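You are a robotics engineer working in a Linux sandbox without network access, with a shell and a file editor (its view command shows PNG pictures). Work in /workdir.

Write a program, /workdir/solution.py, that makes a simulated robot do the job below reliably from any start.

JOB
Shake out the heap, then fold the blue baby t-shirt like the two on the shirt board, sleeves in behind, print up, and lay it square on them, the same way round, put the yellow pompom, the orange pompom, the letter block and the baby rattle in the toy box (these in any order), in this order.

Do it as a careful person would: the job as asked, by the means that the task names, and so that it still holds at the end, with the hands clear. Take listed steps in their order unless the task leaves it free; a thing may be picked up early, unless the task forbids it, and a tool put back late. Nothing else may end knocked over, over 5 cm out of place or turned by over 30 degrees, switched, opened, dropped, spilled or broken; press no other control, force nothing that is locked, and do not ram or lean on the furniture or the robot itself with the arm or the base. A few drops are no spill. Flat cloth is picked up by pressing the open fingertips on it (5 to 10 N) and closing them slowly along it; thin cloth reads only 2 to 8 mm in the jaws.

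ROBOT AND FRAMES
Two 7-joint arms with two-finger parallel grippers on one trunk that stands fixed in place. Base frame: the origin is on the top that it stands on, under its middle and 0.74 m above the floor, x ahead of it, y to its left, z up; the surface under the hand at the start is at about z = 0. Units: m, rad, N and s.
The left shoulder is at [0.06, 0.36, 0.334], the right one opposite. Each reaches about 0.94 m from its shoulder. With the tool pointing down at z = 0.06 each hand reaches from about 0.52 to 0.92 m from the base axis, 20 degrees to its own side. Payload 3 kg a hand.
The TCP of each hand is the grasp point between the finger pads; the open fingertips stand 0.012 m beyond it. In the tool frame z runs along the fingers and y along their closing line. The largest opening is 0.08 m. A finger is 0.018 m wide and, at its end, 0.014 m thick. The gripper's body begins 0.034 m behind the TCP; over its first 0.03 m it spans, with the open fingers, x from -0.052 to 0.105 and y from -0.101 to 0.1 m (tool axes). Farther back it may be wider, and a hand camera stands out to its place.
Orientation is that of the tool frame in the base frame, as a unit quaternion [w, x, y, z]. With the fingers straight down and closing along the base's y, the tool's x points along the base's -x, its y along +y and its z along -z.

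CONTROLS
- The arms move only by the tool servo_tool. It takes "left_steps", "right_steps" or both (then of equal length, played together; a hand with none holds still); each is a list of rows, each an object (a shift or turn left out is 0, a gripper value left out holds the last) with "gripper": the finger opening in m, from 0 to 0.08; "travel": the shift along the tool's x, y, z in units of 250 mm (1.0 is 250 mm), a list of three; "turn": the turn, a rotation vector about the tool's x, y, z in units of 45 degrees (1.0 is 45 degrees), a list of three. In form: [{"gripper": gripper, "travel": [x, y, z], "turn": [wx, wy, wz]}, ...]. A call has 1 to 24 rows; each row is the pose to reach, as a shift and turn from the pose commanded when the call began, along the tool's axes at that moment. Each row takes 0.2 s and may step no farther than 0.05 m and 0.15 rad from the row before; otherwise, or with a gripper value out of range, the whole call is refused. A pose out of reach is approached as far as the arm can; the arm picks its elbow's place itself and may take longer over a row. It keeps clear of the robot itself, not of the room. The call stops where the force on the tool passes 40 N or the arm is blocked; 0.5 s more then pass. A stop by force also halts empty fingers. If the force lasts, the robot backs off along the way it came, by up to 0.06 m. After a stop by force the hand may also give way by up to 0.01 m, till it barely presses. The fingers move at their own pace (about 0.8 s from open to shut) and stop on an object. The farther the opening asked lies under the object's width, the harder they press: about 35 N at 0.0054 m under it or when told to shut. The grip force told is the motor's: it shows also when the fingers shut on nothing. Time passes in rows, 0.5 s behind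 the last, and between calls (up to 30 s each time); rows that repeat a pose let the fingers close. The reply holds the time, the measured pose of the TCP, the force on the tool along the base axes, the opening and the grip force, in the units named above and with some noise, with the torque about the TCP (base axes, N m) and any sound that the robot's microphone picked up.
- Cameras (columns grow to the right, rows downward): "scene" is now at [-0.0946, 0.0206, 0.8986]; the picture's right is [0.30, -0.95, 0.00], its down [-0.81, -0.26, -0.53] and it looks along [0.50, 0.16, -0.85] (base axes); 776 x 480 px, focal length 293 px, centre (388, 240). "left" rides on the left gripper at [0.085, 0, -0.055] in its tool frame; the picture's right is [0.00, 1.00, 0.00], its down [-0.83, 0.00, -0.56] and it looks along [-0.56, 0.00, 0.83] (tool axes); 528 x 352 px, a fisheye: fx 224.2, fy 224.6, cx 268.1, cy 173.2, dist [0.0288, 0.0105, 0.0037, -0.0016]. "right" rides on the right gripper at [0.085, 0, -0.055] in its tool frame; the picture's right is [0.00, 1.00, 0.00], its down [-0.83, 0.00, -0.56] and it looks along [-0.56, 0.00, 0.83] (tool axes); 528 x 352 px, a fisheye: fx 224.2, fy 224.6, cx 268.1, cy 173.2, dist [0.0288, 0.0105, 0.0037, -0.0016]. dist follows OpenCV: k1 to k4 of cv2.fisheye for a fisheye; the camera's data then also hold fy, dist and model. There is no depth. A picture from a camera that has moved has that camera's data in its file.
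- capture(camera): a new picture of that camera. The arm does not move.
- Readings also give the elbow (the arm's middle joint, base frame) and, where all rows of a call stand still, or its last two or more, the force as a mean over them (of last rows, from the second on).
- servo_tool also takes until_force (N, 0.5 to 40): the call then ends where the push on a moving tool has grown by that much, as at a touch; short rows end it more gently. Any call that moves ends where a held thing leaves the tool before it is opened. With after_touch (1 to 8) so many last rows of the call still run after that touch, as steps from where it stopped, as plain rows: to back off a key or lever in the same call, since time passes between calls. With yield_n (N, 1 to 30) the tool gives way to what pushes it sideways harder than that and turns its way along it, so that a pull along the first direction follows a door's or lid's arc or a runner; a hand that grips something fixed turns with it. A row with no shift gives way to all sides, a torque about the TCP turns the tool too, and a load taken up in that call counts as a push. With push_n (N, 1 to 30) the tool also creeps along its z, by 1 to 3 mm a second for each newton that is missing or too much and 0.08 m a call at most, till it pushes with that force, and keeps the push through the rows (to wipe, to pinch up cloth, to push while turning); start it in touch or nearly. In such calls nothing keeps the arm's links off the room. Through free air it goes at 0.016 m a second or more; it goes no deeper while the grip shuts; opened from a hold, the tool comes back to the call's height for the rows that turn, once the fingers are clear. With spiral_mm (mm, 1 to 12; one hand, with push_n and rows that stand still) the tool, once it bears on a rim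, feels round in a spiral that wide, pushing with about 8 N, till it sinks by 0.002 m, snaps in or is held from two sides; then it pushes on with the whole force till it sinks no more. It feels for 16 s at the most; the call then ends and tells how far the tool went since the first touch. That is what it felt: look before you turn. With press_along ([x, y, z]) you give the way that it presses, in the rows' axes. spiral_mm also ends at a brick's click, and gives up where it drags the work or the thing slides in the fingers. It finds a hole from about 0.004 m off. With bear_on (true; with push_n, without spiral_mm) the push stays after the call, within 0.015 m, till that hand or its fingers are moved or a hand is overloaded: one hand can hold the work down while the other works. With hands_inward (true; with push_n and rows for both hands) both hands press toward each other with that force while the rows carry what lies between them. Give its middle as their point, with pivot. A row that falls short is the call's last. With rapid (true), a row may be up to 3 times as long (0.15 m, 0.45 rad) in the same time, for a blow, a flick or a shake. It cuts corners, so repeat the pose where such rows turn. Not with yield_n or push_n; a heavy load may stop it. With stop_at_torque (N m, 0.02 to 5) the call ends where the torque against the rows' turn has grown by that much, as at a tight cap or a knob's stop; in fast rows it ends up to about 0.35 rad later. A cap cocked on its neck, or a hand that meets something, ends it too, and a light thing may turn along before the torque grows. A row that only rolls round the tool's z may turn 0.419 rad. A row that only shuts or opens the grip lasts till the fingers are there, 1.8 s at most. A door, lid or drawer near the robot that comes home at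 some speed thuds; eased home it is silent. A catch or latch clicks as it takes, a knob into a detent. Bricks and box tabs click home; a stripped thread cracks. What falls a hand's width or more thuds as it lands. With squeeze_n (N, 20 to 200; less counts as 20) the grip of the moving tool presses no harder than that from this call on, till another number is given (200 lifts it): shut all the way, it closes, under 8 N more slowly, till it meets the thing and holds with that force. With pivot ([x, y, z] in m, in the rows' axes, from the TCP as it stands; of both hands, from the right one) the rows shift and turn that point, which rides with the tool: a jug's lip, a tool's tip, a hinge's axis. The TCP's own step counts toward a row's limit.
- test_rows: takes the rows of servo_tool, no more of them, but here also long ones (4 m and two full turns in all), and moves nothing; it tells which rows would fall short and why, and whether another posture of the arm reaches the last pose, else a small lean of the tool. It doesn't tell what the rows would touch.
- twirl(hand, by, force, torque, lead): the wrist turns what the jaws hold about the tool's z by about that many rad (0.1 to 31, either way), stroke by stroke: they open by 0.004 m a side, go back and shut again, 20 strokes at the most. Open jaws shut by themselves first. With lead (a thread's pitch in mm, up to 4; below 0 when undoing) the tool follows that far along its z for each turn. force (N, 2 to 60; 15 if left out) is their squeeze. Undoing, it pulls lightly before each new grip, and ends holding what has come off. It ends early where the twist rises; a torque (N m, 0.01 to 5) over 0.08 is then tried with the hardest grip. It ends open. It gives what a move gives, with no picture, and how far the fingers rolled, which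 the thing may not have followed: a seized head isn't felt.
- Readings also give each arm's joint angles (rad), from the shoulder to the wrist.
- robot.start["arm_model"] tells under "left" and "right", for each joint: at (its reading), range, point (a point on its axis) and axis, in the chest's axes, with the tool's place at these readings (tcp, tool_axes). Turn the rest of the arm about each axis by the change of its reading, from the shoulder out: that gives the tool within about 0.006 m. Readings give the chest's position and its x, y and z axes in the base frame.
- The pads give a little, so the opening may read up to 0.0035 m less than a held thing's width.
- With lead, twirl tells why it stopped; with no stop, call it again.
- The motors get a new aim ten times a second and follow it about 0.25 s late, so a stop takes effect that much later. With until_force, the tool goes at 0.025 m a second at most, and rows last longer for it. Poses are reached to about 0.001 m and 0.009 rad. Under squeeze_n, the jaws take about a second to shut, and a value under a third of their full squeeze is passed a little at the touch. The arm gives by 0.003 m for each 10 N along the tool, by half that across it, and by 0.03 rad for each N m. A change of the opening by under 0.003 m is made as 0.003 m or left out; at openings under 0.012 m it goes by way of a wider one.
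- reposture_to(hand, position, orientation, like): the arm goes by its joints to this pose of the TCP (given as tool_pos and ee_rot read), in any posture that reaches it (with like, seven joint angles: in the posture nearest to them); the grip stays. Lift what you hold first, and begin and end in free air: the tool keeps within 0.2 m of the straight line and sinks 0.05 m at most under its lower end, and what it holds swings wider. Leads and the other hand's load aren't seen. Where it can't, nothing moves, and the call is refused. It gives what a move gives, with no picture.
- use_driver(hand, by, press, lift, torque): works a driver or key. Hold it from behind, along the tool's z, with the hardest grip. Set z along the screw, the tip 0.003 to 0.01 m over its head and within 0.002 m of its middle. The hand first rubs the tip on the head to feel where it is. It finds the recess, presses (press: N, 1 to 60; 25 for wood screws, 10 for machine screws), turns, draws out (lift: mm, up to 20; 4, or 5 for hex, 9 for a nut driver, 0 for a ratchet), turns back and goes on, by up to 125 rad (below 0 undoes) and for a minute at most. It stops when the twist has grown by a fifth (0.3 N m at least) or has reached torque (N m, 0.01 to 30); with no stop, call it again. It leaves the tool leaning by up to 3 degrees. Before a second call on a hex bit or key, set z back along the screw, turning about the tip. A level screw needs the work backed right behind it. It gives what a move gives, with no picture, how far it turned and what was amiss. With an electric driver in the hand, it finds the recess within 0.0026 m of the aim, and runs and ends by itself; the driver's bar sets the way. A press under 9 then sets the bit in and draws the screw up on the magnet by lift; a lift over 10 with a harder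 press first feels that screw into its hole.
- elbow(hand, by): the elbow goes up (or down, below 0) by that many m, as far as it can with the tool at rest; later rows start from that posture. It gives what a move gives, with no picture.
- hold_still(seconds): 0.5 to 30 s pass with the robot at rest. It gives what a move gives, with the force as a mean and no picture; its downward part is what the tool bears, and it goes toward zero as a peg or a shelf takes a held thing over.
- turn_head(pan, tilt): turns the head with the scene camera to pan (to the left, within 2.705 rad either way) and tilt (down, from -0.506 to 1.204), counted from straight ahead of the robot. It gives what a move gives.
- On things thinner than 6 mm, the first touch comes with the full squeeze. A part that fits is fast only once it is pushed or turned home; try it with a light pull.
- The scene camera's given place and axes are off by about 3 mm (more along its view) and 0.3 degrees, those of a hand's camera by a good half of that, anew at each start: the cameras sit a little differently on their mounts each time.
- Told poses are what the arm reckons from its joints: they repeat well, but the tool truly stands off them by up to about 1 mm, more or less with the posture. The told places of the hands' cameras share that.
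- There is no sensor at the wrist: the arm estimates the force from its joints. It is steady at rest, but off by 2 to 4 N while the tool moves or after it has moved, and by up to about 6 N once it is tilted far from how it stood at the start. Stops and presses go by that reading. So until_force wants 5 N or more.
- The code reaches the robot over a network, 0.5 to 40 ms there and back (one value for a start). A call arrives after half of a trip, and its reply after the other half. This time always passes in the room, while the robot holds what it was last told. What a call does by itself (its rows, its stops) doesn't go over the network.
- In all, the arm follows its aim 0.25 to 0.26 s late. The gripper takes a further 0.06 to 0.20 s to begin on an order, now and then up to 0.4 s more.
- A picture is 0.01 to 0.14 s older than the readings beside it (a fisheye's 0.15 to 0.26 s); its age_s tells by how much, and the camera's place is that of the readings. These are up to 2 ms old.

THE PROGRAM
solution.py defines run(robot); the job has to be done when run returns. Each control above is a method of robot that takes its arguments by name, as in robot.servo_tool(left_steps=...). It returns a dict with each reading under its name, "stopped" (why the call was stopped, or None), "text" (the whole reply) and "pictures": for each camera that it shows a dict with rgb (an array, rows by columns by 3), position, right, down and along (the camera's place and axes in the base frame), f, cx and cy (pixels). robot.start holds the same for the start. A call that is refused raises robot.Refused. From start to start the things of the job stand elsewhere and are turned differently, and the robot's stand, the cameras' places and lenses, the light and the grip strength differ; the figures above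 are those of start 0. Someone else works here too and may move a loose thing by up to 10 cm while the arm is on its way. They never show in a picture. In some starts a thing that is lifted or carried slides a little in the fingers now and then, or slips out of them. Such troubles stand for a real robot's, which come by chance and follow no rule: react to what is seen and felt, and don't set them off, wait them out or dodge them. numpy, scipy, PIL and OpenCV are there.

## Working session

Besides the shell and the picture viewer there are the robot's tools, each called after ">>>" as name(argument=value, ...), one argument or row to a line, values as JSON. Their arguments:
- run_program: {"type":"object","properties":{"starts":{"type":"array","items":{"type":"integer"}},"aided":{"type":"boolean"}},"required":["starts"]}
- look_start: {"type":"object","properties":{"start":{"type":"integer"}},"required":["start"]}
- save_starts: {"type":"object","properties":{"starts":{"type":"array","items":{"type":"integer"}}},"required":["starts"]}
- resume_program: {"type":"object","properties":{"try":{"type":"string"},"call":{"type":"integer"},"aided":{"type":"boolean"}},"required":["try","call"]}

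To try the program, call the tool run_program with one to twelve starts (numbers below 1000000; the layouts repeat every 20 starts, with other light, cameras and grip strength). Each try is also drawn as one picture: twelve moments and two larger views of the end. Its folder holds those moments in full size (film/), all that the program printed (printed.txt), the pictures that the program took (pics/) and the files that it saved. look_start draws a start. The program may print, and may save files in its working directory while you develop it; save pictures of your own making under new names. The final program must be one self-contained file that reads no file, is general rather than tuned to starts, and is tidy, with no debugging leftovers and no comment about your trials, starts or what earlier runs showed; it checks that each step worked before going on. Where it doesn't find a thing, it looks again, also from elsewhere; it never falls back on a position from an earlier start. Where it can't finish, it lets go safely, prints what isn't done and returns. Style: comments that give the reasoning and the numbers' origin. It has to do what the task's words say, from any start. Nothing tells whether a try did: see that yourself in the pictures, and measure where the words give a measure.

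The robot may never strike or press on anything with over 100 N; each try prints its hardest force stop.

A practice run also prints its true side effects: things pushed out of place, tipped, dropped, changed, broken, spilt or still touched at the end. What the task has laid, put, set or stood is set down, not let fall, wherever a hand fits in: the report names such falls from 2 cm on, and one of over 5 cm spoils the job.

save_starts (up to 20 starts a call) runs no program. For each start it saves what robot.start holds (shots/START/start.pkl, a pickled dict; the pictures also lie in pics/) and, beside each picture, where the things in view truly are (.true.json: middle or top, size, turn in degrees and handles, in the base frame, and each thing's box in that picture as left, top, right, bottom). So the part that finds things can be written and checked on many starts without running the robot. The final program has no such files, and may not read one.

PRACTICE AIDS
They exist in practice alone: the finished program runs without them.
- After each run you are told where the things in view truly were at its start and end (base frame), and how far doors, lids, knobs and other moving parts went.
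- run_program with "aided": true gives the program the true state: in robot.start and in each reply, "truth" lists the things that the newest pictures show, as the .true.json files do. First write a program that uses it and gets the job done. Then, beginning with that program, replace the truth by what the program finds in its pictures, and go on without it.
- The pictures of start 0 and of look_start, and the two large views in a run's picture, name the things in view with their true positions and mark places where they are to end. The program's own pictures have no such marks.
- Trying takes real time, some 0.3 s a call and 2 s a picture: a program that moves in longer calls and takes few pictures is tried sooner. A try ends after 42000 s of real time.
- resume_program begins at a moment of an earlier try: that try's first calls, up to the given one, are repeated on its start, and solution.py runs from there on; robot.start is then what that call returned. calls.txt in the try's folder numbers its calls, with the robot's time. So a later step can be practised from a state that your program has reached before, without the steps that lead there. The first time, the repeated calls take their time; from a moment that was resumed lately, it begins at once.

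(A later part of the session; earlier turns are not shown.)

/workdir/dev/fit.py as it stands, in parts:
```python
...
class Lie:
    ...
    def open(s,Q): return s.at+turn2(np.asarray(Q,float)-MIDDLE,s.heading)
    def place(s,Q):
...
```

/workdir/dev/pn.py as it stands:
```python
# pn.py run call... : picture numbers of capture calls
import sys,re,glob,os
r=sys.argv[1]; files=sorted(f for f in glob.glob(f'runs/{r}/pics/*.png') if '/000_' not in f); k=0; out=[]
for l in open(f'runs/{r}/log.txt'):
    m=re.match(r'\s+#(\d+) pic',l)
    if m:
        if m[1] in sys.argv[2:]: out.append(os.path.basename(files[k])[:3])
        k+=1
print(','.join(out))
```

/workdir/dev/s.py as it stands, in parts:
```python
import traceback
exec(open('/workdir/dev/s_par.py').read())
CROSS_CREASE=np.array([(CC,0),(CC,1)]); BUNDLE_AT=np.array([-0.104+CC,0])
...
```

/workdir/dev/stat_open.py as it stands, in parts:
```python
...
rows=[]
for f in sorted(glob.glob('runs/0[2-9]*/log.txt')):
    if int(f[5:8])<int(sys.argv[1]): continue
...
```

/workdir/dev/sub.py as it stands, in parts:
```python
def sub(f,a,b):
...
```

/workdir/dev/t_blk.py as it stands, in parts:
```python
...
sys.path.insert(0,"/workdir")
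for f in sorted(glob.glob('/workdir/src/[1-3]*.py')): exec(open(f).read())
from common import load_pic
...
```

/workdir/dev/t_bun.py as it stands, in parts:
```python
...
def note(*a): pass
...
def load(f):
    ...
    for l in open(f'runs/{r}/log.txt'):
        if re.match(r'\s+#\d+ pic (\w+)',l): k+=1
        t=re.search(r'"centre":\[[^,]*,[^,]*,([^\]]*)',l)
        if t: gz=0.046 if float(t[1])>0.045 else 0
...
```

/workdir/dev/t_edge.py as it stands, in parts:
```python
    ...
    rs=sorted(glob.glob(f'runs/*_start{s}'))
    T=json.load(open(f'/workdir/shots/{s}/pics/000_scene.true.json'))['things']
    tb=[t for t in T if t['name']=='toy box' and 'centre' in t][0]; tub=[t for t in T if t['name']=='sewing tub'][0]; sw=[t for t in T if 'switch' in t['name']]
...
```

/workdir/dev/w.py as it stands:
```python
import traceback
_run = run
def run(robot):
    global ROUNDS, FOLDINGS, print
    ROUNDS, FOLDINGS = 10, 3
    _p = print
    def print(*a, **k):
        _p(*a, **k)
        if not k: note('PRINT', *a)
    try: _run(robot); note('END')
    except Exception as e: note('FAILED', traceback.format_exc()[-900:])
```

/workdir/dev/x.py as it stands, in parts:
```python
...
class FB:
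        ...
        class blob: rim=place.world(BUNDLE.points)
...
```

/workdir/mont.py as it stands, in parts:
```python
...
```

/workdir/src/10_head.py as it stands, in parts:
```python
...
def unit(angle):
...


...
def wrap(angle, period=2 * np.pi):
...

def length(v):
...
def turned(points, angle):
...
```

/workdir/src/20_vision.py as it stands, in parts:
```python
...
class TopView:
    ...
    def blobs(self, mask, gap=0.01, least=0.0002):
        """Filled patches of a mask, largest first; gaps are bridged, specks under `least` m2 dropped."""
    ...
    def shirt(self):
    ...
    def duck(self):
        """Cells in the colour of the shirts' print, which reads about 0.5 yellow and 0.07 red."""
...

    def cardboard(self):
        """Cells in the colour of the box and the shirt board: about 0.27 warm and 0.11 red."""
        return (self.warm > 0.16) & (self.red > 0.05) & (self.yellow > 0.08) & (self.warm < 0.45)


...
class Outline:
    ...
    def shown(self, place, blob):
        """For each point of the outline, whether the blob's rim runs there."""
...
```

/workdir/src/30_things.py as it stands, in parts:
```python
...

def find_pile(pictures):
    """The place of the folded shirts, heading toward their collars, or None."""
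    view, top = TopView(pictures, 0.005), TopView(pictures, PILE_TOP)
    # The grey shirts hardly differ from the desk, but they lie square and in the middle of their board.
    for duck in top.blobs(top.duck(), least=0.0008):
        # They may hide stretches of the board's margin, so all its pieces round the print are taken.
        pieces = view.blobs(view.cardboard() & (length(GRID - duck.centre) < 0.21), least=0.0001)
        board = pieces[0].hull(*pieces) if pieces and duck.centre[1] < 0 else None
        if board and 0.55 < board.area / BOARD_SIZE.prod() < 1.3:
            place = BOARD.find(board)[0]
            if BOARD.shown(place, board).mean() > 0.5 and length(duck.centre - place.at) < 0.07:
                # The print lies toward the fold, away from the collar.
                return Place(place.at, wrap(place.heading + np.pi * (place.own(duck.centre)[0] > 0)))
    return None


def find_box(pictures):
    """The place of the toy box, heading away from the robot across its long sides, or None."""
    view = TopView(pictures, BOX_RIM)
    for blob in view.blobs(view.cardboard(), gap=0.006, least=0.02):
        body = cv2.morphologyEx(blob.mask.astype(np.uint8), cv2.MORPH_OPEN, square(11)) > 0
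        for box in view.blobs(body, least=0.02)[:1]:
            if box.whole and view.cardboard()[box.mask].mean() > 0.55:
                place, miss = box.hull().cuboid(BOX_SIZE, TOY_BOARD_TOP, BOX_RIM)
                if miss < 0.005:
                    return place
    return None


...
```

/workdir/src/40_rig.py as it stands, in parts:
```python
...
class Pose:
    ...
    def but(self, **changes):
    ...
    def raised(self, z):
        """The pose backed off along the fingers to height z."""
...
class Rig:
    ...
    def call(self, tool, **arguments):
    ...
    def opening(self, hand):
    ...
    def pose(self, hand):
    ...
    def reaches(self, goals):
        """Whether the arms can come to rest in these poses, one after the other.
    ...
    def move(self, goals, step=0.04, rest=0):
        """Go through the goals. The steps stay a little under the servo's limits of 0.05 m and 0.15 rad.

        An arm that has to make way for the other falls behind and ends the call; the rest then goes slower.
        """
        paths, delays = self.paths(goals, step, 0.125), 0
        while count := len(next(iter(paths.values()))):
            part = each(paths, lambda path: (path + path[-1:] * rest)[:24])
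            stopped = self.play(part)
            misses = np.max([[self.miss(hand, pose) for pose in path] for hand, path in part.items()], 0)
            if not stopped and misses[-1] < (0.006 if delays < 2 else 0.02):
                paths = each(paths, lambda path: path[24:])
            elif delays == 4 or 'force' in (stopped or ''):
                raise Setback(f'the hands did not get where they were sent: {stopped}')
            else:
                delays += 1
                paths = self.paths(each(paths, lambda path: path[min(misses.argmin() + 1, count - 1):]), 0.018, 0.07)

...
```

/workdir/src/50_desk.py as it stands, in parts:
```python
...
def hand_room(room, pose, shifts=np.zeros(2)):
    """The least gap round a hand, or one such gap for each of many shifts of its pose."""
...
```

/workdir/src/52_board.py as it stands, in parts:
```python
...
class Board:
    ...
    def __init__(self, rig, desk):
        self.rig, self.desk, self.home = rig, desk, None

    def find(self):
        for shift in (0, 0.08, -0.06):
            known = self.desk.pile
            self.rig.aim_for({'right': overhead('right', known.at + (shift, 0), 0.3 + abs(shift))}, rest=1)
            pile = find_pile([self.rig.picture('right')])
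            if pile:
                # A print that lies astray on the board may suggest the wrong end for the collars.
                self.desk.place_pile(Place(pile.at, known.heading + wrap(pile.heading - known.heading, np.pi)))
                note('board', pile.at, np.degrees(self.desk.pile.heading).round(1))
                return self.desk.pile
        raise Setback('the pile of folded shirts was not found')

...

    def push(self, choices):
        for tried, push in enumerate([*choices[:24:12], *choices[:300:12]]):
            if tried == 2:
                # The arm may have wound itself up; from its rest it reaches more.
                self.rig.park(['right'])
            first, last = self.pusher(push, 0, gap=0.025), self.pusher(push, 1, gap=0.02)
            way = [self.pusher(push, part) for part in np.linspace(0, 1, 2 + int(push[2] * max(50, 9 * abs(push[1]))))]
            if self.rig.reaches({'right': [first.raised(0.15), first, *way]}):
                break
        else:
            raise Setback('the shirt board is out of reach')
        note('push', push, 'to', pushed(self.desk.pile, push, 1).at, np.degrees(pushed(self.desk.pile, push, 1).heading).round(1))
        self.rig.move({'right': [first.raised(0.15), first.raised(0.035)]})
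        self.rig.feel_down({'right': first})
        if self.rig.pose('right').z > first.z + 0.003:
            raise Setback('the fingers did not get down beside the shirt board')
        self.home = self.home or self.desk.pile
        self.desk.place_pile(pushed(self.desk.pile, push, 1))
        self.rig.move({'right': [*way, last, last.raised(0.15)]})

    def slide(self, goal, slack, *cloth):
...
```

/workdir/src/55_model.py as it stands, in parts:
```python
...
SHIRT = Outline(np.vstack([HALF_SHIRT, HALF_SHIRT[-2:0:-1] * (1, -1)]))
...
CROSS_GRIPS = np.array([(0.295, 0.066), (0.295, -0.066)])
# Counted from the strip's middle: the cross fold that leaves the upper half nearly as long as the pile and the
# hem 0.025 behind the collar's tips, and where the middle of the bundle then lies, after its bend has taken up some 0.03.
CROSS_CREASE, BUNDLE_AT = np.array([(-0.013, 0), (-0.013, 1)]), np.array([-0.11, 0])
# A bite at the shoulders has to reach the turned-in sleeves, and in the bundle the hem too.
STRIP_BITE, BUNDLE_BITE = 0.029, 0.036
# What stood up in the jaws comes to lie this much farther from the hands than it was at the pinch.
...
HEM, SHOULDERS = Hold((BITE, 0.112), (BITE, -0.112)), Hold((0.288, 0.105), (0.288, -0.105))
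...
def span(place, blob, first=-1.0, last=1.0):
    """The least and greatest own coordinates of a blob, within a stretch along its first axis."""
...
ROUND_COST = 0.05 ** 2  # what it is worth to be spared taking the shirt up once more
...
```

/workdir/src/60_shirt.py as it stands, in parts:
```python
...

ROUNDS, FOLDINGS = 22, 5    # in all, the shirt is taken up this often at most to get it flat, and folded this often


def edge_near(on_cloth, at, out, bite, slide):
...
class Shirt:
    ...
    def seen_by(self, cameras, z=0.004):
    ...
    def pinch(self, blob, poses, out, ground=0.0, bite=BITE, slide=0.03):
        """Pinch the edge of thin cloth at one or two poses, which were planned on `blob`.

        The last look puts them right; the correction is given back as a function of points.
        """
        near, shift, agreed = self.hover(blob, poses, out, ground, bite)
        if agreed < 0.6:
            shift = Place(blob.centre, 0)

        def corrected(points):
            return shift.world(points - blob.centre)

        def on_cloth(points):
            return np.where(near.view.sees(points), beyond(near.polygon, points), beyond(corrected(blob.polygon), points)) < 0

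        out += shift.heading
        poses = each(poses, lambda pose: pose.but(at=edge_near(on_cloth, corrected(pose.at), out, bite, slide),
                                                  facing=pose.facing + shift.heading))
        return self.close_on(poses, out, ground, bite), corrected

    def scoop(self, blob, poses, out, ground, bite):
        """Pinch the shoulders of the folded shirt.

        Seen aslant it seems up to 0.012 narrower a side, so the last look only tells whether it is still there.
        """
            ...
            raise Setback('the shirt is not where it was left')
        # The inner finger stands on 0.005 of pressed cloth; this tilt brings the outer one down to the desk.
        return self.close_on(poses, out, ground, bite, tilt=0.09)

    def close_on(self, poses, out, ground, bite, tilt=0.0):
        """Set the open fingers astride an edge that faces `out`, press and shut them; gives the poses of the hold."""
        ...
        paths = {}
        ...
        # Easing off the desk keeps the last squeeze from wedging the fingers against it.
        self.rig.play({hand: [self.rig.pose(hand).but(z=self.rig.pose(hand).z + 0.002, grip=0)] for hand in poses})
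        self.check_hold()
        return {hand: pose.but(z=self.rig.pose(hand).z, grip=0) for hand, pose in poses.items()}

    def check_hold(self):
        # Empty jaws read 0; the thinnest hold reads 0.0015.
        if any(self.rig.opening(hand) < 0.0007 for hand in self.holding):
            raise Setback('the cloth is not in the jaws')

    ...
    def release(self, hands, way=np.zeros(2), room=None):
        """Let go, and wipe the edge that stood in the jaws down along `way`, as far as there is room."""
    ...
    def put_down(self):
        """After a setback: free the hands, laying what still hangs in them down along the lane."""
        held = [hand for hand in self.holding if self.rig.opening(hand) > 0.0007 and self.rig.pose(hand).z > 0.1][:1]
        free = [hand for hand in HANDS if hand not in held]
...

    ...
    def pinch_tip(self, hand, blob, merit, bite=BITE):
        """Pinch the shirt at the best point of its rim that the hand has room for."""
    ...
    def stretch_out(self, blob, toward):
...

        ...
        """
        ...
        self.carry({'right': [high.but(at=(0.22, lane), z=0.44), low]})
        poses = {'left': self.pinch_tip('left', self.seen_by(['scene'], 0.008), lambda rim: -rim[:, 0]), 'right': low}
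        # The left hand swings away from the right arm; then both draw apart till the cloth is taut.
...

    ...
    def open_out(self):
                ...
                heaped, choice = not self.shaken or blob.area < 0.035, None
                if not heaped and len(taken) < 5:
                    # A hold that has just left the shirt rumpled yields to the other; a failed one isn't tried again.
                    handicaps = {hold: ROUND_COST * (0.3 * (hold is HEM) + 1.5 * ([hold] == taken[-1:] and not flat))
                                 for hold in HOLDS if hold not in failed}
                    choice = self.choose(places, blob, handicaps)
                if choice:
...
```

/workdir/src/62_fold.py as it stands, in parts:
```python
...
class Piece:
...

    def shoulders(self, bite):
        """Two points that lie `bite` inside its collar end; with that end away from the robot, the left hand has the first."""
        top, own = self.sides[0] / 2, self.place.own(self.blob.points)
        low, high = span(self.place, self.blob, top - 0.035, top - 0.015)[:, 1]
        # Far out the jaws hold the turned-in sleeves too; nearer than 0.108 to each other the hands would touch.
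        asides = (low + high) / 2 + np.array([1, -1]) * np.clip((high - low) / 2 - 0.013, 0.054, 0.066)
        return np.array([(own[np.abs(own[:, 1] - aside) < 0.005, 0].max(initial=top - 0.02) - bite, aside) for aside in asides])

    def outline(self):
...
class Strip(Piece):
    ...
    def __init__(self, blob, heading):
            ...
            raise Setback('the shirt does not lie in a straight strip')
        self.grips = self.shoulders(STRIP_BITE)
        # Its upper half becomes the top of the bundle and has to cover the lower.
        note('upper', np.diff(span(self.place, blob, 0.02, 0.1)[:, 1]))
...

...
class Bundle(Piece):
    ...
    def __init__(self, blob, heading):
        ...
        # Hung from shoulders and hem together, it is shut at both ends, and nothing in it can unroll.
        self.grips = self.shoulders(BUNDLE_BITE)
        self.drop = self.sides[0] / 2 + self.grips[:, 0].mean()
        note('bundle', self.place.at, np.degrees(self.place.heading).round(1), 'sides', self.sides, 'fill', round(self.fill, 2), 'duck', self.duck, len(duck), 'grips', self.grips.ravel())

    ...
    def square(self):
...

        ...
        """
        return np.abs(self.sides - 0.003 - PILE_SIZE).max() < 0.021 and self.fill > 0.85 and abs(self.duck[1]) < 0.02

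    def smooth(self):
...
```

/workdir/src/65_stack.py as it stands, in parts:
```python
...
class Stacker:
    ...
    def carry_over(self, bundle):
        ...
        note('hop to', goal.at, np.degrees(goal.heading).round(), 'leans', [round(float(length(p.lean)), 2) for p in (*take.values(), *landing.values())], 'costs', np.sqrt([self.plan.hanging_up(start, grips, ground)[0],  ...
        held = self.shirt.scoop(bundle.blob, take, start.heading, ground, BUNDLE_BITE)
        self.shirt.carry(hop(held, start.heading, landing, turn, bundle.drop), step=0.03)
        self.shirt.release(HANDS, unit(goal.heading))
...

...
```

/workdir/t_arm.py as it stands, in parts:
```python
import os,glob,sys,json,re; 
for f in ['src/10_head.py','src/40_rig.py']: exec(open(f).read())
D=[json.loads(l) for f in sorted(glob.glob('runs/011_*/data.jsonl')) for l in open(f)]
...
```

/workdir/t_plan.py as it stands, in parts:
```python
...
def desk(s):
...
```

View /workdir/pics/a.png

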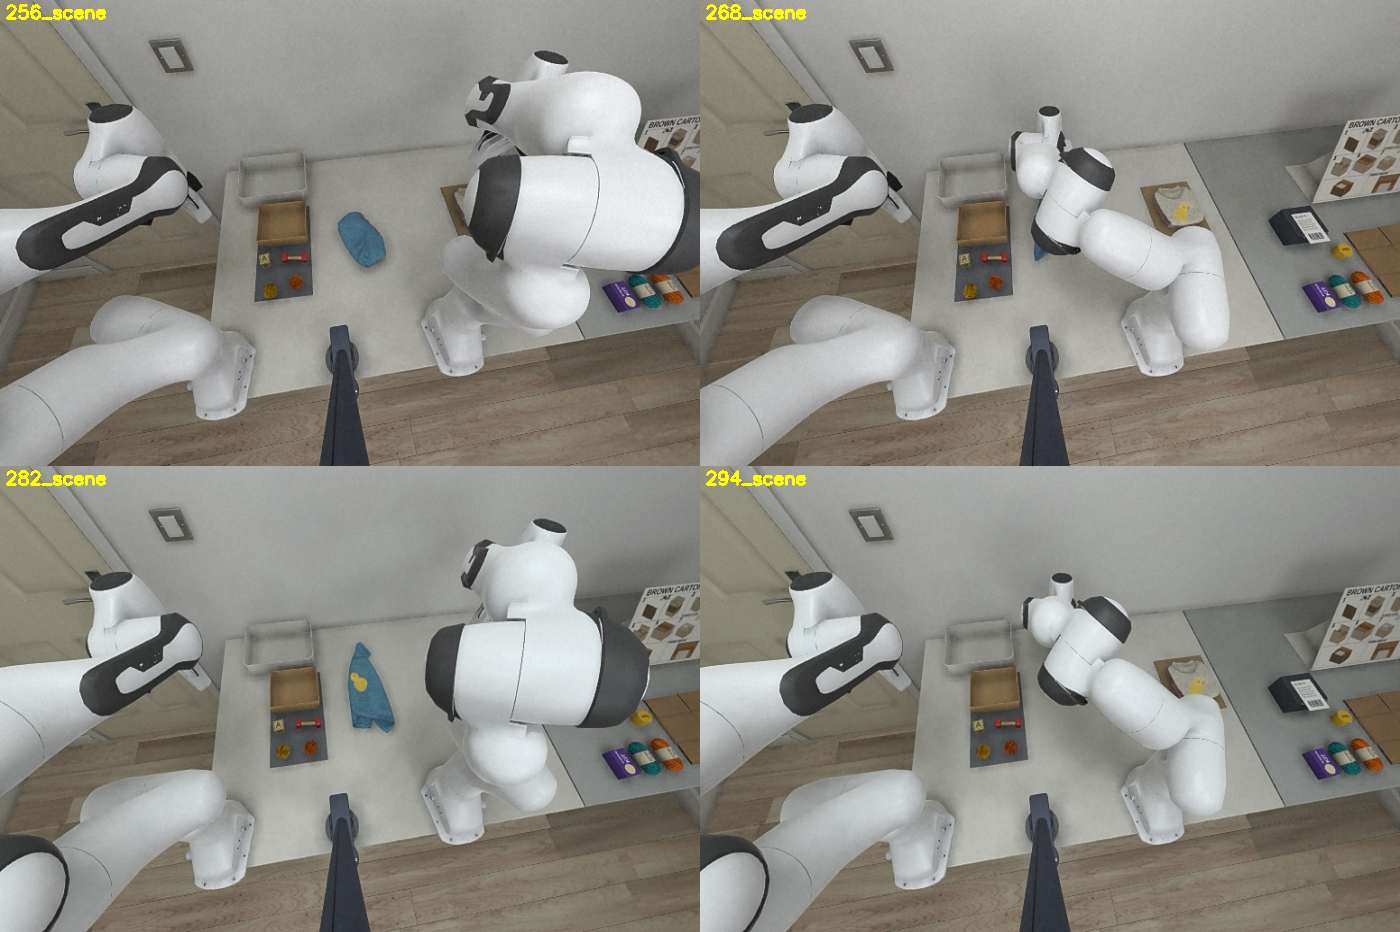

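```bash
cd /workdir; grep -h -A1 ' 7 rapid r:' runs/04[3-5]*/log.txt | grep 'r:\[0.6' | sed 's/.*r:/r:/' | sort | cut -c1-60; cat > dev/t_pile2.py <<'E'
import sys,glob,json,re,os
from multiprocessing import Pool
for f in sorted(glob.glob('/workdir/src/[1-3]*.py')): exec(open(f).read())
from PIL import Image
import inspect
src=open('/workdir/src/30_things.py').read(); body=src[src.index('def find_pile'):src.index('def find_box')]
VAR={'old':'view.cardboard()','a':'(view.warm > 0.11) & (view.red > 0.03) & (view.yellow > 0.05) & (view.warm < 0.45)','b':'(view.warm > 0.08) & (view.red > 0.02) & (view.yellow > 0.04)& (view.warm < 0.45)'}
F={}
for k,v in VAR.items():
    exec(body.replace('view.cardboard()',v).replace('find_pile','fp_'+k)); F[k]=globals()['fp_'+k]
jobs=[]
for d in sorted(glob.glob('runs/0[34]*')):
    if not os.path.exists(d+'/log.txt') or int(d[5:8])<37: continue
    files=sorted(f for f in glob.glob(f'{d}/pics/*.png') if '/000_' not in f); k=0; on=False; first=True
    for l in open(d+'/log.txt'):
        if re.match(r'\s+#\d+ pic',l): k+=1
        m=re.search(r'"centre":\[[^,]*,[^,]*,([^\]]*)',l)
        if m: on=float(m[1])>0.045
        if (l.startswith('board') and (on or first)) or 'pile of folded' in l:
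            if k<=len(files): jobs.append((files[k-1],on,None)); first=False
for d in sorted(glob.glob('shots/*')):
    t=json.load(open(d+'/pics/000_scene.true.json'))['things']
def go(j):
    p=json.load(open(j[0][:-4]+'.json')); p['rgb']=np.array(Image.open(j[0]).convert('RGB'))
    return [F[k]([p]) for k in F]
with Pool(6) as P: R=P.map(go,jobs)
for j,r in zip(jobs,R):
    ref=next((x for x in r[::-1] if x),None)
    d=[None if x is None else (round(1000*float(length(x.at-ref.at))),round(float(np.degrees(wrap(x.heading-ref.heading))),1)) for x in r]
    if any(x is None or x[0]>1 or abs(x[1])>0.7 for x in d): print(j[0][5:],j[1],d)
print(len(jobs),sum(j[1] for j in jobs))
E
python3 dev/t_pile2.py; nproc
```

```text
r:[0.628,-0.026,0.05] Fz0 w2.6 e0.51  
r:[0.629,-0.021,0.049] Fz1 w2.6 e0.50  
r:[0.629,-0.024,0.051] Fz-1 w2.6 e0.51  
r:[0.647,-0.095,0.048] Fz-0 w2.8 e0.52  
r:[0.647,-0.1,0.049] Fz-0 w3.0 e0.51  
r:[0.648,-0.025,0.048] Fz2 w2.4 e0.50  
r:[0.648,-0.083,0.048] Fz-2 w2.5 e0.52  
r:[0.648,-0.12,0.048] Fz-0 w3.1 e0.51  
r:[0.649,-0.023,0.05] Fz3 w2.8 e0.49  
r:[0.649,-0.05,0.048] Fz-1 w3.6 e0.51  
r:[0.649,-0.072,0.049] Fz2 w2.6 e0.51  
r:[0.649,-0.115,0.05] Fz-0 w3.4 e0.53  
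r:[0.649,-0.119,0.05] Fz-2 w2.3 e0.53  
r:[0.649,-0.125,0.049] Fz-1 w2.9 e0.53  
r:[0.649,-0.156,0.05] Fz-2 w2.3 e0.52  
r:[0.649,-0.16,0.049] Fz-3 w2.7 e0.53  
r:[0.65,-0.048,0.05] Fz1 w1.9 e0.51  
r:[0.65,-0.093,0.049] Fz-0 w5.5 e0.52  
r:[0.65,-0.094,0.05] Fz-1 w2.3 e0.52  
r:[0.65,-0.112,0.05] Fz1 w4.2 e0.50  
r:[0.65,-0.125,0.049] Fz0 w3.6 e0.53  
r:[0.651,-0.052,0.051] Fz-0 w2.7 e0.51  
r:[0.651,-0.104,0.051] Fz1 w4.6 e0.52  
r:[0.651,-0.115,0.05] Fz1 w4.2 e0.45  
r:[0.651,-0.124,0.05] Fz0 w2.2 e0.52  
r:[0.651,-0.159,0.051] Fz-2 w2.3 e0.49  
r:[0.651,-0.159,0.051] Fz-3 w3.9 e0.48  
r:[0.652,-0.112,0.051] Fz0 w3.0 e0.52  
038_start12/pics/286_right.png True [(6, -1.3), (0, -0.2), (0, 0.0)]
038_start12/pics/304_right.png True [(4, -0.8), (0, 0.1), (0, 0.0)]
038_start12/pics/310_right.png True [(4, -0.8), (0, 0.1), (0, 0.0)]
038_start18/pics/340_right.png True [(4, 0.7), (0, -0.1), (0, 0.0)]
038_start18/pics/365_right.png True [(3, 0.7), (0, -0.0), (0, 0.0)]
038_start8/pics/015_right.png False [(2, 0.3), (0, -0.1), (0, 0.0)]
043_start1/pics/015_right.png False [(2, 0.1), (0, 0.0), (0, 0.0)]
043_start10/pics/481_right.png True [(4, -0.0), (1, -0.2), (0, 0.0)]
043_start10/pics/502_right.png True [(4, -0.2), (2, 0.1), (0, 0.0)]
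043_start10/pics/526_right.png True [(4, -0.1), (1, 0.3), (0, 0.0)]
043_start10/pics/556_right.png True [(4, 0.0), (2, 0.6), (0, 0.0)]
043_start10/pics/562_right.png True [(4, 0.2), (1, 0.5), (0, 0.0)]
043_start10/pics/568_right.png True [(4, -0.3), (1, -0.1), (0, 0.0)]
043_start14/pics/217_right.png True [(4, -0.6), (1, -0.2), (0, 0.0)]
043_start14/pics/222_right.png True [(5, -1.0), (2, -0.4), (0, 0.0)]
043_start14/pics/228_right.png True [(3, -0.5), (1, -0.0), (0, 0.0)]
043_start14/pics/237_right.png True [(3, 0.6), (0, -0.1), (0, 0.0)]
043_start4/pics/279_right.png True [(4, -0.7), (0, 0.0), (0, 0.0)]
043_start4/pics/304_right.png True [(4, -0.5), (0, -0.0), (0, 0.0)]
043_start4/pics/310_right.png True [(3, -0.1), (0, -0.0), (0, 0.0)]
043_start4/pics/323_right.png True [(5, -0.3), (1, 0.4), (0, 0.0)]
043_start9/pics/250_right.png True [(5, -0.7), (0, 0.0), (0, 0.0)]
043_start9/pics/267_right.png True [(4, -0.2), (1, 0.0), (0, 0.0)]
043_start9/pics/273_right.png True [(5, -0.6), (1, -0.0), (0, 0.0)]
044_start4/pics/226_right.png False [None, None, None]
044_start4/pics/267_right.png True [(4, -0.7), (1, 0.2), (0, 0.0)]
045_start11/pics/532_right.png True [(4, -1.1), (0, -0.1), (0, 0.0)]
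045_start15/pics/239_right.png True [(3, -0.2), (1, -0.1), (0, 0.0)]
045_start16/pics/464_right.png True [(2, -0.1), (0, 0.2), (0, 0.0)]
045_start17/pics/250_right.png True [(5, -0.9), (1, 0.1), (0, 0.0)]
045_start19/pics/237_right.png True [None, (3, 0.1), (0, 0.0)]
045_start19/pics/489_right.png True [(5, -1.3), (0, 0.2), (0, 0.0)]
045_start19/pics/505_right.png True [(23, 89.6), (2, -0.0), (0, 0.0)]
045_start19/pics/511_right.png True [(7, -2.1), (1, -0.1), (0, 0.0)]
045_start19/pics/528_right.png True [(5, -1.1), (0, 0.0), (0, 0.0)]
045_start19/pics/534_right.png True [(5, -1.1), (0, 0.1), (0, 0.0)]
045_start19/pics/541_right.png True [(5, -1.1), (0, 0.0), (0, 0.0)]
045_start2/pics/231_right.png True [(5, 0.9), (1, 0.2), (0, 0.0)]
103 76
2
```

```bash
cd /workdir; cat > /tmp/t.py <<'E'
import re,glob
rows=[]
for f in sorted(glob.glob('runs/0[2-9]*/log.txt')):
    if int(f[5:8])<27: continue
    ws=[]; pend=None; folded=False
    for l in open(f):
        m=re.search(r' 7 push_n ([lr]):(\S+) Fz\S+ w(\S+) e\S+ *$',l)
        if m: ws.append((m[1],float(m[3]),eval(m[2])))
        if l.startswith('side'): folded=True
        if l.startswith('stretch to'): pend=ws[-2:]
        m=re.match(r'open_out: area (\S+) shown (\S+)',l)
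        if m and pend:
            rows.append((max(pend[0][1],pend[1][1]),pend[0][1],pend[1][1],round(0.65-pend[1][2][0],2),m[1],m[2],f[5:-8],'refold'*folded)); pend=None
for r in sorted(rows): print(*r[1:])
E
python3 /tmp/t.py
```

```text
2.0 2.0 0.33 0.0531 0.34 027_start7 
2.3 2.1 0.37 0.0673 0.59 045_start11 refold
2.3 2.3 0.34 0.0609 0.46 027_start0 
2.1 2.4 0.37 0.0651 0.47 038_start13 
2.0 2.5 0.3 0.0586 0.22 045_start15 refold
2.2 2.5 0.34 0.0599 0.49 043_start6 refold
2.5 2.4 0.35 0.0632 0.51 043_start10 
2.5 2.5 0.37 0.0664 0.57 043_start14 
2.5 2.6 0.36 0.0667 0.47 027_start8 
2.6 1.9 0.32 0.0476 0.24 045_start2 refold
2.6 2.4 0.38 0.0633 0.53 027_start2 
2.6 2.6 0.36 0.0658 0.52 045_start16 
2.7 2.3 0.32 0.0598 0.47 037_start0 
2.7 2.4 0.31 0.0519 0.35 045_start15 refold
2.7 2.5 0.35 0.0559 0.4 037_start11 
2.7 2.6 0.33 0.0626 0.54 045_start11 
2.8 2.5 0.35 0.0595 0.53 043_start4 
2.6 2.9 0.37 0.0633 0.56 037_start2 
2.9 2.5 0.36 0.0605 0.51 037_start5 
2.9 2.9 0.36 0.066 0.57 045_start2 
2.9 3.0 0.34 0.0653 0.57 043_start9 
3.0 2.7 0.32 0.0511 0.43 027_start0 
2.0 3.1 0.35 0.0434 0.26 037_start7 
2.7 3.1 0.34 0.0593 0.5 045_start17 
3.1 2.3 0.3 0.051 0.35 045_start17 refold
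2.4 3.2 0.36 0.0576 0.47 038_start18 
2.8 3.2 0.38 0.0617 0.54 038_start5 
3.2 2.4 0.33 0.0537 0.49 043_start1 refold
3.2 2.5 0.33 0.0608 0.51 027_start3 
2.5 3.4 0.32 0.0587 0.5 037_start7 
3.4 2.8 0.31 0.0512 0.35 038_start12 
2.3 3.5 0.36 0.0591 0.45 045_start19 refold
2.7 3.5 0.34 0.0588 0.51 037_start17 
3.6 2.4 0.33 0.0612 0.49 027_start18 
3.6 2.8 0.33 0.0319 0.29 038_start18 
3.6 2.9 0.32 0.0478 0.31 045_start7 
1.9 3.7 0.35 0.0667 0.57 038_start3 
3.8 2.8 0.34 0.07 0.55 043_start10 refold
3.9 1.9 0.34 0.0614 0.51 045_start15 
4.2 2.5 0.34 0.0625 0.48 038_start8 
4.2 4.6 0.32 0.0613 0.45 045_start0 refold
4.6 3.4 0.26 0.0397 0.23 045_start0 
4.9 3.2 0.28 0.0408 0.19 043_start1 
5.9 2.7 0.32 0.0711 0.53 045_start19 
6.8 4.0 0.33 0.0632 0.56 043_start6 
```

```bash
cd /workdir; a=$(python3 dev/pn.py 045_start11 545 546 549); python3 mont.py 045_start11 $a 3 520; sed -n '/#543 /,/#570 /p' runs/045_start11/log.txt | grep -v truth | cut -c1-170; sed -n '/^over/,/#543 /p' runs/045_start11/log.txt | grep '^board\|^push\|^slide\|PRINT\|SETB'; grep '^board' runs/045_start11/log.txt | head -1
```

```text
   #543 [10760s t=867.9] 8 l:[0.379,0.36,0.3] Fz0 w40.5 e0.63 r:[0.42,-0.52,0.299] Fz-1 w40.0 e0.65  
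   #544 [10770s t=871.3] 14 l:[0.445,0.452,0.401] Fz0 w40.5 e0.64 r:[0.386,-0.027,0.341] Fz-2 w40.0 e0.66  
   #545 pic right
   #546 pic left
   #548 [10779s t=873.7] 7 r:[0.338,0.082,0.14] Fz-3 w35.0 e0.62  
   #549 pic right
   #550 [10783s t=874.8] 2 r:[0.34,0.082,0.075] Fz-2 w35.0 e0.59  
   #551 [10790s t=876.7] 5 until_force r:[0.34,0.082,0.05] Fz-1 w35.0 e0.58 stopped in row 4 (right hand): the force on the tool changed by as much as was asked; the comm
SETBACK the hand stopped short of the baby rattle
   #552 [10794s t=877.8] 1 r:[0.34,0.082,0.05] Fz-0 w65.0 e0.58  
   #553 [10797s t=878.9] 3 r:[0.339,0.081,0.14] Fz-5 w65.0 e0.62  
   #555 [10809s t=883.1] 18 l:[0.38,0.36,0.3] Fz1 w40.5 e0.63 r:[0.422,-0.52,0.299] Fz-3 w40.0 e0.65  
   #556 [10819s t=886.4] 13 l:[0.421,0.456,0.4] Fz-0 w40.5 e0.63 r:[0.422,-0.073,0.34] Fz-1 w40.0 e0.66  
   #557 pic right
   #558 pic left
   #559 pic left
   #561 [10832s t=889.2] 8 r:[0.34,0.082,0.14] Fz-4 w35.0 e0.62  
   #562 pic right
   #563 [10836s t=890.3] 2 r:[0.339,0.082,0.075] Fz-0 w35.0 e0.59  
   #564 [10842s t=892.8] 5 until_force r:[0.341,0.08,0.026] Fz-1 w35.0 e0.57  
   #565 [10846s t=893.9] 1 r:[0.34,0.081,0.027] Fz-1 w10.7 e0.57  
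   #566 [10849s t=894.8] 2 r:[0.34,0.08,0.104] Fz-3 w10.7 e0.61  
   #568 [10864s t=898.2] 12 r:[0.463,0.092,0.106] Fz-4 w10.7 e0.57  
   #569 pic left
   #570 [10883s t=902.2] 8 until_force r:[0.463,0.091,0.031] Fz-1 w10.7 e0.53 stopped in row 8 (right hand): the force on the tool changed by as much as was asked; the co
SETBACK the shirt is not folded neatly
slide to [ 0.4   -0.653] -0.0
board [ 0.395 -0.437] -1.0
push [1.571 0.5   0.127] to [ 0.397 -0.564] 2.6
board [ 0.398 -0.557] 3.0
push [ 1.571 -0.5    0.099] to [ 0.4   -0.656] 0.1
board [ 0.401 -0.65 ] 0.3
PRINT Not done with the shirt: the shirt could not be laid out flat.
slide to [ 0.424 -0.529] 28.0
board [ 0.401 -0.649] 0.1
push [4.712 3.5   0.106] to [ 0.381 -0.546] 21.4
board [ 0.384 -0.549] 20.4
push [3.142 3.5   0.043] to [ 0.423 -0.531] 29.0
board [ 0.423 -0.532] 29.1
board [ 0.424 -0.529] 28.3
```

View /workdir/pics/a.png

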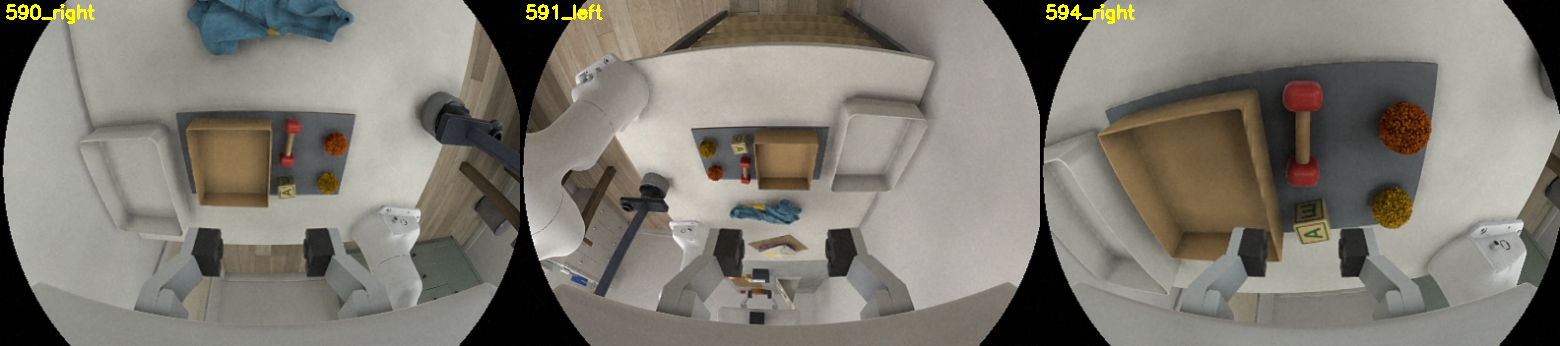

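```bash
cd /workdir; cat > /tmp/e.py <<'E'
import sys; sys.path.insert(0,'/workdir/dev')
from sub import sub
# 1 hem within the bite
sub('55_model.py','''# Counted from the strip's middle: the cross fold that leaves the upper half nearly as long as the pile and the
# hem 0.025 behind the collar's tips, and where the middle of the bundle then lies, after its bend has taken up some 0.03.
CROSS_CREASE, BUNDLE_AT = np.array([(-0.013, 0), (-0.013, 1)]), np.array([-0.11, 0])
# A bite at the shoulders has to reach the turned-in sleeves, and in the bundle the hem too.
STRIP_BITE, BUNDLE_BITE = 0.029, 0.036''','''# Counted from the strip's middle: the cross fold that leaves the upper half nearly as long as the pile, and where
# the middle of the bundle then lies, after its bend has taken up some 0.025. The lower half ends HEM_AT from the bend.
CROSS_CREASE, BUNDLE_AT, HEM_AT = np.array([(-0.009, 0), (-0.009, 1)]), np.array([-0.106, 0]), 0.144
# A bite at the shoulders has to reach the turned-in sleeves, and in the bundle the hem too.
STRIP_BITE, BUNDLE_BITE = 0.029, 0.038''')
sub('62_fold.py','''        self.grips = self.shoulders(BUNDLE_BITE)
        self.drop = self.sides[0] / 2 + self.grips[:, 0].mean()
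''','''        # The hem, which is hidden and may be 0.01 off, slips out of a bite of less than 0.015.
        self.drop = min(HEM_AT - 0.025, self.sides[0] - 0.047)
        self.grips = np.array([(self.drop - self.sides[0] / 2, aside) for aside in self.shoulders()])
''')
sub('62_fold.py','''    def shoulders(self, bite):
        """Two points that lie `bite` inside its collar end; with that end away from the robot, the left hand has the first."""
        top, own = self.sides[0] / 2, self.place.own(self.blob.points)
        low, high = span(self.place, self.blob, top - 0.035, top - 0.015)[:, 1]
        # Far out the jaws hold the turned-in sleeves too; nearer than 0.108 to each other the hands would touch.
        asides = (low + high) / 2 + np.array([1, -1]) * np.clip((high - low) / 2 - 0.013, 0.054, 0.066)
        return np.array([(own[np.abs(own[:, 1] - aside) < 0.005, 0].max(initial=top - 0.02) - bite, aside) for aside in asides])
''','''    def shoulders(self):
        """How far aside the hands take its collar end; with that end away from the robot, the left hand comes first."""
        top = self.sides[0] / 2
        low, high = span(self.place, self.blob, top - 0.035, top - 0.015)[:, 1]
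        # Far out the jaws hold the turned-in sleeves too; nearer than 0.108 to each other the hands would touch.
        return (low + high) / 2 + np.array([1, -1]) * np.clip((high - low) / 2 - 0.013, 0.054, 0.066)
''')
sub('62_fold.py','''        self.grips = self.shoulders(STRIP_BITE)
''','''        along, across = self.place.own(blob.points).T
        self.grips = np.array([(along[np.abs(across - aside) < 0.005].max(initial=along.max() - 0.02) - STRIP_BITE, aside)
                               for aside in self.shoulders()])
''')
sub('62_fold.py','abs(self.duck[1]) < 0.02\n','abs(self.duck[1]) < 0.023\n')
# 2 pinch again
sub('60_shirt.py','''    def scoop(self, blob, poses, out, ground, bite):
        """Pinch the shoulders of the folded shirt.
''','''    def scoop(self, blob, poses, out, ground, bite, full=EMPTY):
        """Pinch the shoulders of the folded shirt; a hand whose jaws read less than `full` tries again, deeper.
''')
sub('60_shirt.py','''        # The inner finger stands on 0.005 of pressed cloth; this tilt brings the outer one down to the desk.
        return self.close_on(poses, out, ground, bite, tilt=0.09)
''','''        # The inner finger stands on 0.005 or more of pressed cloth; a tilt brings the outer one down to the desk.
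        held = self.close_on(poses, out, ground, bite, tilt=0.12)
        for least, deeper, tilt in ((full, 0.008, 0.2), (EMPTY, 0.014, 0.26)):
            again = {hand: pose.but(at=pose.at - deeper * unit(out)) for hand, pose in poses.items() if self.rig.opening(hand) < least}
            if again:
                note('again', *again)
                self.release(again)
                held.update(self.close_on(again, out, ground, bite + deeper, tilt))
        self.check_hold()
        return held
''')
sub('60_shirt.py','''        return self.close_on(poses, out, ground, bite), corrected
''','''        held = self.close_on(poses, out, ground, bite)
        self.check_hold()
        return held, corrected
''')
sub('60_shirt.py','''for hand in poses})
        self.check_hold()
        return {hand: pose.but(z=''','''for hand in poses})
        return {hand: pose.but(z=''')
sub('60_shirt.py','''        # Empty jaws read 0; the thinnest hold reads 0.0015.
        if any(self.rig.opening(hand) < 0.0007 for''','''        if any(self.rig.opening(hand) < EMPTY for''')
sub('60_shirt.py','self.rig.opening(hand) > 0.0007 and','self.rig.opening(hand) > EMPTY and')
sub('60_shirt.py','''and folded this often
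''','''and folded this often
EMPTY = 0.0007              # empty jaws read 0, and the thinnest hold reads 0.0015
''')
sub('65_stack.py','''        held = self.shirt.scoop(bundle.blob, take, start.heading, ground, BUNDLE_BITE)
''','''        # Shoulders and hem together read 0.005 or more in the jaws.
        held = self.shirt.scoop(bundle.blob, take, start.heading, ground, BUNDLE_BITE, full=0.0047)
        landing = {hand: pose.but(at=pose.at + turned(held[hand].at - take[hand].at, turn)) for hand, pose in landing.items()}
''')
# 3 board colour
sub('20_vision.py','''    def cardboard(self):
        """Cells in the colour of the box and the shirt board: about 0.27 warm and 0.11 red."""
        return (self.warm > 0.16) & (self.red > 0.05) & (self.yellow > 0.08) & (self.warm < 0.45)''','''    def cardboard(self, share=1.0):
        """Cells in the colour of the box and the shirt board, about 0.27 warm and 0.11 red, or a share of it."""
        return (self.warm > 0.16 * share) & (self.red > 0.05 * share) & (self.yellow > 0.08 * share) & (self.warm < 0.45)''')
sub('30_things.py','''        # They may hide stretches of the board's margin, so all its pieces round the print are taken.
        pieces = view.blobs(view.cardboard() & ''','''        # They may hide stretches of the board's margin and shade the rest, so all its pieces round the print are taken.
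        pieces = view.blobs(view.cardboard(0.6) & ''')
# 4 board pushes
sub('40_rig.py','''            elif delays == 4 or 'force' in (stopped or ''):''','''            elif delays == 4 or re.search('force|outside', stopped or ''):''')
sub('52_board.py','''        self.rig, self.desk, self.home = rig, desk, None
''','''        self.rig, self.desk, self.home, self.failed_edge = rig, desk, None, None
''')
sub('52_board.py','''    def push(self, choices):
        for tried''','''    def push(self, choices):
        """Make the first of the pushes that the arm can do; not at the edge where the last one went wrong."""
        choices, self.failed_edge = choices[choices[:, 0] != self.failed_edge], None
        furniture = functools.partial(room_among, self.desk.fixed)
        for tried''')
sub('52_board.py','''            if self.rig.reaches({'right': [first.raised(0.15), first, *way]}):
''','''            if min(hand_room(furniture, pose) for pose in (first, *way)) > 0 and self.rig.reaches({'right': [first.but(z=0.15), first, *way]}):
''')
sub('52_board.py','''        self.rig.move({'right': [first.raised(0.15), first.raised(0.035)]})
''','''        self.failed_edge = push[0]
        # The hand comes straight down and goes straight up; along its leaning fingers it might meet the wall.
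        self.rig.move({'right': [first.but(z=0.15), first.but(z=0.035)]})
''')
sub('52_board.py','''        self.rig.move({'right': [*way, last, last.raised(0.15)]})
''','''        self.rig.move({'right': [*way, last, last.but(z=0.15)]})
        self.failed_edge = None
''')
# 5 elbow
sub('60_shirt.py','''        poses = {'left': self.pinch_tip('left', self.seen_by(['scene']''','''        # The elbow may have sunk over the lane, where it hides the shirt and is in the left hand's way.
        with contextlib.suppress(Setback):
            self.rig.call('elbow', hand='right', by=0.08)
        poses = {'left': self.pinch_tip('left', self.seen_by(['scene']''')
# 6 doubled
sub('60_shirt.py','''                if not heaped and len(taken) < 5:
                    # A hold that has just left the shirt rumpled yields to the other; a failed one isn't tried again.
                    handicaps = {hold: ROUND_COST * (0.3 * (hold is HEM) + 1.5 * ([hold] == taken[-1:] and not flat))
                                 for hold in HOLDS if hold not in failed}
''','''                # Doubled lengthwise it covers less than 0.06, and other edges then pass for its hem or shoulders.
                doubtful = (HEM, SHOULDERS) if blob.area < 0.06 and SHIRT.shown(place, blob).mean() < 0.37 else ()
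                if not heaped and len(taken) < (2 if doubtful else 5):
                    # A hold that has just left the shirt rumpled yields to the other; a failed one isn't tried again.
                    handicaps = {hold: ROUND_COST * (0.3 * (hold is HEM) + 1.5 * ([hold] == taken[-1:] and not flat) + 2 * (hold in doubtful))
                                 for hold in HOLDS if hold not in failed and not (taken and hold in doubtful)}
''')
E
python3 /tmp/e.py; cat build.sh; cat dev/t_mock.py | head -60; ls dev
```

```text
#!/bin/sh
cat src/[1-8]*.py dev/log.py dev/$1.py > solution.py && python3 -m pyflakes solution.py 2>/dev/null; python3 -c "import ast;ast.parse(open('solution.py').read())" && wc -l solution.py
exec(open('/workdir/mock.py').read())
import time
YEL=(230,200,50)
for st in map(int,sys.argv[1:]):
    M=Mock(st); g=Rig(M); d=desk(st); B=Board(g,d); d.place_pile(B.aside()); S=Shirt(g,d); F=Folder(S); K=Stacker(F,B); print('== start',st,'lane',d.lane,'wall',d.wall)
    P=Place((0.3,d.lane-0.22),np.radians(25))
    M.poly=[(P.world(SHIRT.polygon),BLUE)]
    if st==0: 
        blob=S.look_closely(P.world((0.17,0)),0.42); attempt('side',lambda:F.fold_side(P,blob,1,2))
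    def show(place,kind):
        M.poly=[(place.world(rectangle(0.332,0.154)),BLUE)] if kind is Strip else [(place.world(BUNDLE*(0.172,0.162)),BLUE),(place.world(rectangle(0.05,0.05)-(0.03,0)),YEL)]
    real=F.slide
    def slide(piece,goal):
        p=real(piece,goal); show(p,type(piece)); return p
    F.slide=slide
    Q=Place(P.world((0.17,0)),P.heading); show(Q,Strip); t=time.time()
    s=attempt('bring',lambda:F.bring(F.look_at(Strip,Q),0.015**2)); print(time.time()-t)
    attempt('cross',lambda:F.turn_over(s.blob,s.place.world(s.grips),s.place.world(CROSS_CREASE),4,STRIP_BITE))
    Q=Place(s.place.world(BUNDLE_AT),s.place.heading+np.pi); show(Q,Bundle); M.z=0.008
    b=attempt('bring',lambda:F.bring(F.look_at(Bundle,Q),0.02**2))
    d.place_pile(K.dock(b)); attempt('hop',lambda:K.carry_over(b))
base.py
e1.py
e10.py
e11.py
e12.py
e13.py
e2.py
e3.py
e4.py
e5.py
e6.py
e7.py
e8.py
e9.py
fit.py
grips.py
kin.py
log.py
m_stack.py
piles.py
pn.py
r35.py
s.py
s_par.py
sres.py
stages.py
stat_open.py
sub.py
t_13.py
t_blk.py
t_brk.py
t_bun.py
t_cap.py
t_cap2.py
t_cap3.py
t_chk.py
t_cross.py
t_d2.py
t_data.py
t_dock.py
t_e2.py
t_edge.py
t_fit2.py
t_flat.py
t_land.py
t_mock.py
t_near.py
t_pile.py
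t_pile2.py
t_post.py
t_push.py
t_sw.py
t_tow.py
vis0.py
w.py
x.py
x1.py
x_common.py
```

```bash
cd /workdir; cat > /tmp/t.py <<'E'
import sys,glob,json,re,os
for f in sorted(glob.glob('/workdir/src/[1-3]*.py')): exec(open(f).read())
from PIL import Image
n=0
for d in sorted(glob.glob('runs/0[234]*')):
    if not os.path.exists(d+'/log.txt') or int(d[5:8]) not in (27,36,37,38,43,45): continue
    t=open(d+'/log.txt').read(); m=re.search(r'\nboard \[\s*(\S+)\s+(\S+)\s*\] (\S+)',t)
    if not m: continue
    files=sorted(f for f in glob.glob(f'{d}/pics/*scene.png') if '/000_' not in f)
    if not files: continue
    f=[x for x in files if int(os.path.basename(x)[:3])<12][-1:]
    if not f: continue
    p=json.load(open(f[0][:-4]+'.json')); p['rgb']=np.array(Image.open(f[0]).convert('RGB'))
    x=find_pile([p]); ref=np.array([float(m[1]),float(m[2])])
    print(f[0][5:],None if x is None else ((1000*(x.at-ref)).round(),round(float(np.degrees(wrap(x.heading-np.radians(float(m[3]))))),1)))
E
python3 /tmp/t.py; ./build.sh w; timeout 550 python3 dev/t_mock.py 0 2>&1 | tail -30 | cut -c1-200
```

```text
036_start0/pics/004_scene.png (array([-10.,  -0.]), -0.1)
036_start11/pics/005_scene.png (array([-15.,   5.]), 0.3)
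036_start14/pics/004_scene.png (array([-4.,  2.]), -0.3)
036_start16/pics/004_scene.png (array([-3.,  1.]), -0.0)
036_start5/pics/004_scene.png (array([11., -4.]), -0.3)
036_start6/pics/004_scene.png (array([-7., -1.]), -0.1)
037_start0/pics/005_scene.png (array([-10.,  -0.]), -0.2)
037_start11/pics/004_scene.png (array([-14.,   6.]), 0.7)
037_start17/pics/005_scene.png (array([-9.,  6.]), 0.3)
037_start2/pics/005_scene.png (array([-7.,  4.]), -0.0)
037_start5/pics/004_scene.png (array([10., -4.]), -0.5)
037_start7/pics/004_scene.png (array([-10.,   5.]), 0.0)
038_start12/pics/005_scene.png (array([-3., -2.]), -0.3)
038_start13/pics/005_scene.png (array([-5.,  0.]), -0.3)
038_start18/pics/005_scene.png (array([ 1., -1.]), -0.1)
038_start3/pics/005_scene.png (array([-10.,  -3.]), -0.6)
038_start5/pics/004_scene.png (array([11., -4.]), -0.4)
038_start8/pics/005_scene.png (array([-6.,  7.]), -0.5)
043_start1/pics/005_scene.png (array([-2.,  4.]), 0.2)
043_start10/pics/005_scene.png (array([-7.,  2.]), 0.2)
043_start14/pics/005_scene.png (array([-4.,  2.]), 0.1)
043_start4/pics/005_scene.png (array([9., 2.]), -0.0)
043_start6/pics/004_scene.png (array([-7., -1.]), 0.1)
043_start9/pics/004_scene.png (array([-3.,  0.]), -0.0)
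045_start0/pics/004_scene.png (array([-10.,  -1.]), -0.3)
045_start11/pics/005_scene.png (array([-14.,   4.]), -0.2)
045_start15/pics/005_scene.png (array([ 2., -2.]), 0.6)
045_start16/pics/004_scene.png (array([-3.,  2.]), 0.2)
045_start17/pics/004_scene.png (array([-9.,  6.]), 0.1)
045_start19/pics/004_scene.png (array([-2., -3.]), 0.2)
045_start2/pics/005_scene.png (array([-6.,  4.]), -0.1)
045_start7/pics/005_scene.png (array([-10.,   6.]), 0.3)
2075 solution.py
side 1 edges [0.129 0.129 0.13  0.131 0.19  0.21  0.212 0.156]
fold leans [0.0]
side 1 edges [0.128 0.129 0.13  0.131 0.189 0.208 0.212 0.157]
fold leans [0.0]
side 1 edges [0.128 0.129 0.13  0.131 0.189 0.208 0.212 0.157]
fold leans [0.0]
side 1 edges [0.128 0.129 0.13  0.131 0.189 0.208 0.212 0.157]
fold leans [0.0]
side 1 edges [0.128 0.129 0.13  0.131 0.189 0.208 0.212 0.157]
setback side a side of the shirt did not fold in straight
strip [ 0.454 -0.26 ] 25.0 sides [0.329 0.154] fill 1.01
upper [0.154]
bring costs [0.013 0.013]
OK bring 0.9 s
0.5107126235961914
fold leans [-0.32, -0.24]
OK cross 15.0 s
bundle [ 0.36  -0.304] 205.1 sides [0.169 0.156] fill 0.98 duck [-0.028  0.   ] 656 grips [ 0.035  0.065  0.035 -0.065]
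bring costs [1.033 0.023]
slide cloth to [ 0.41  -0.225] 285.0 goal [ 0.45  -0.162] -10.0
bundle [ 0.409 -0.224] 285.4 sides [0.169 0.156] fill 0.98 duck [-0.028  0.   ] 650 grips [ 0.034  0.065  0.034 -0.065]
bring costs [0.087 0.019]
slide cloth to [ 0.45  -0.162] 350.0 goal [ 0.45  -0.162] -10.0
bundle [ 0.448 -0.162] 350.1 sides [0.168 0.155] fill 0.99 duck [-0.028  0.   ] 648 grips [ 0.035  0.065  0.035 -0.064]
bring costs [0.018 0.018]
OK bring 27.7 s
dock cost 0.021
hop to [ 0.39 -0.45] 0.0 leans [0.32, 0.24, 0.32, 0.24] costs [0.013 0.013]
again left right
OK hop 34.3 s
```

```bash
cd /workdir; sed -i 's/ROUNDS, FOLDINGS = 10, 3/ROUNDS, FOLDINGS = 13, 3/' dev/w.py; ./build.sh w; cp -r src bak/src_046
```

```text
2075 solution.py
```

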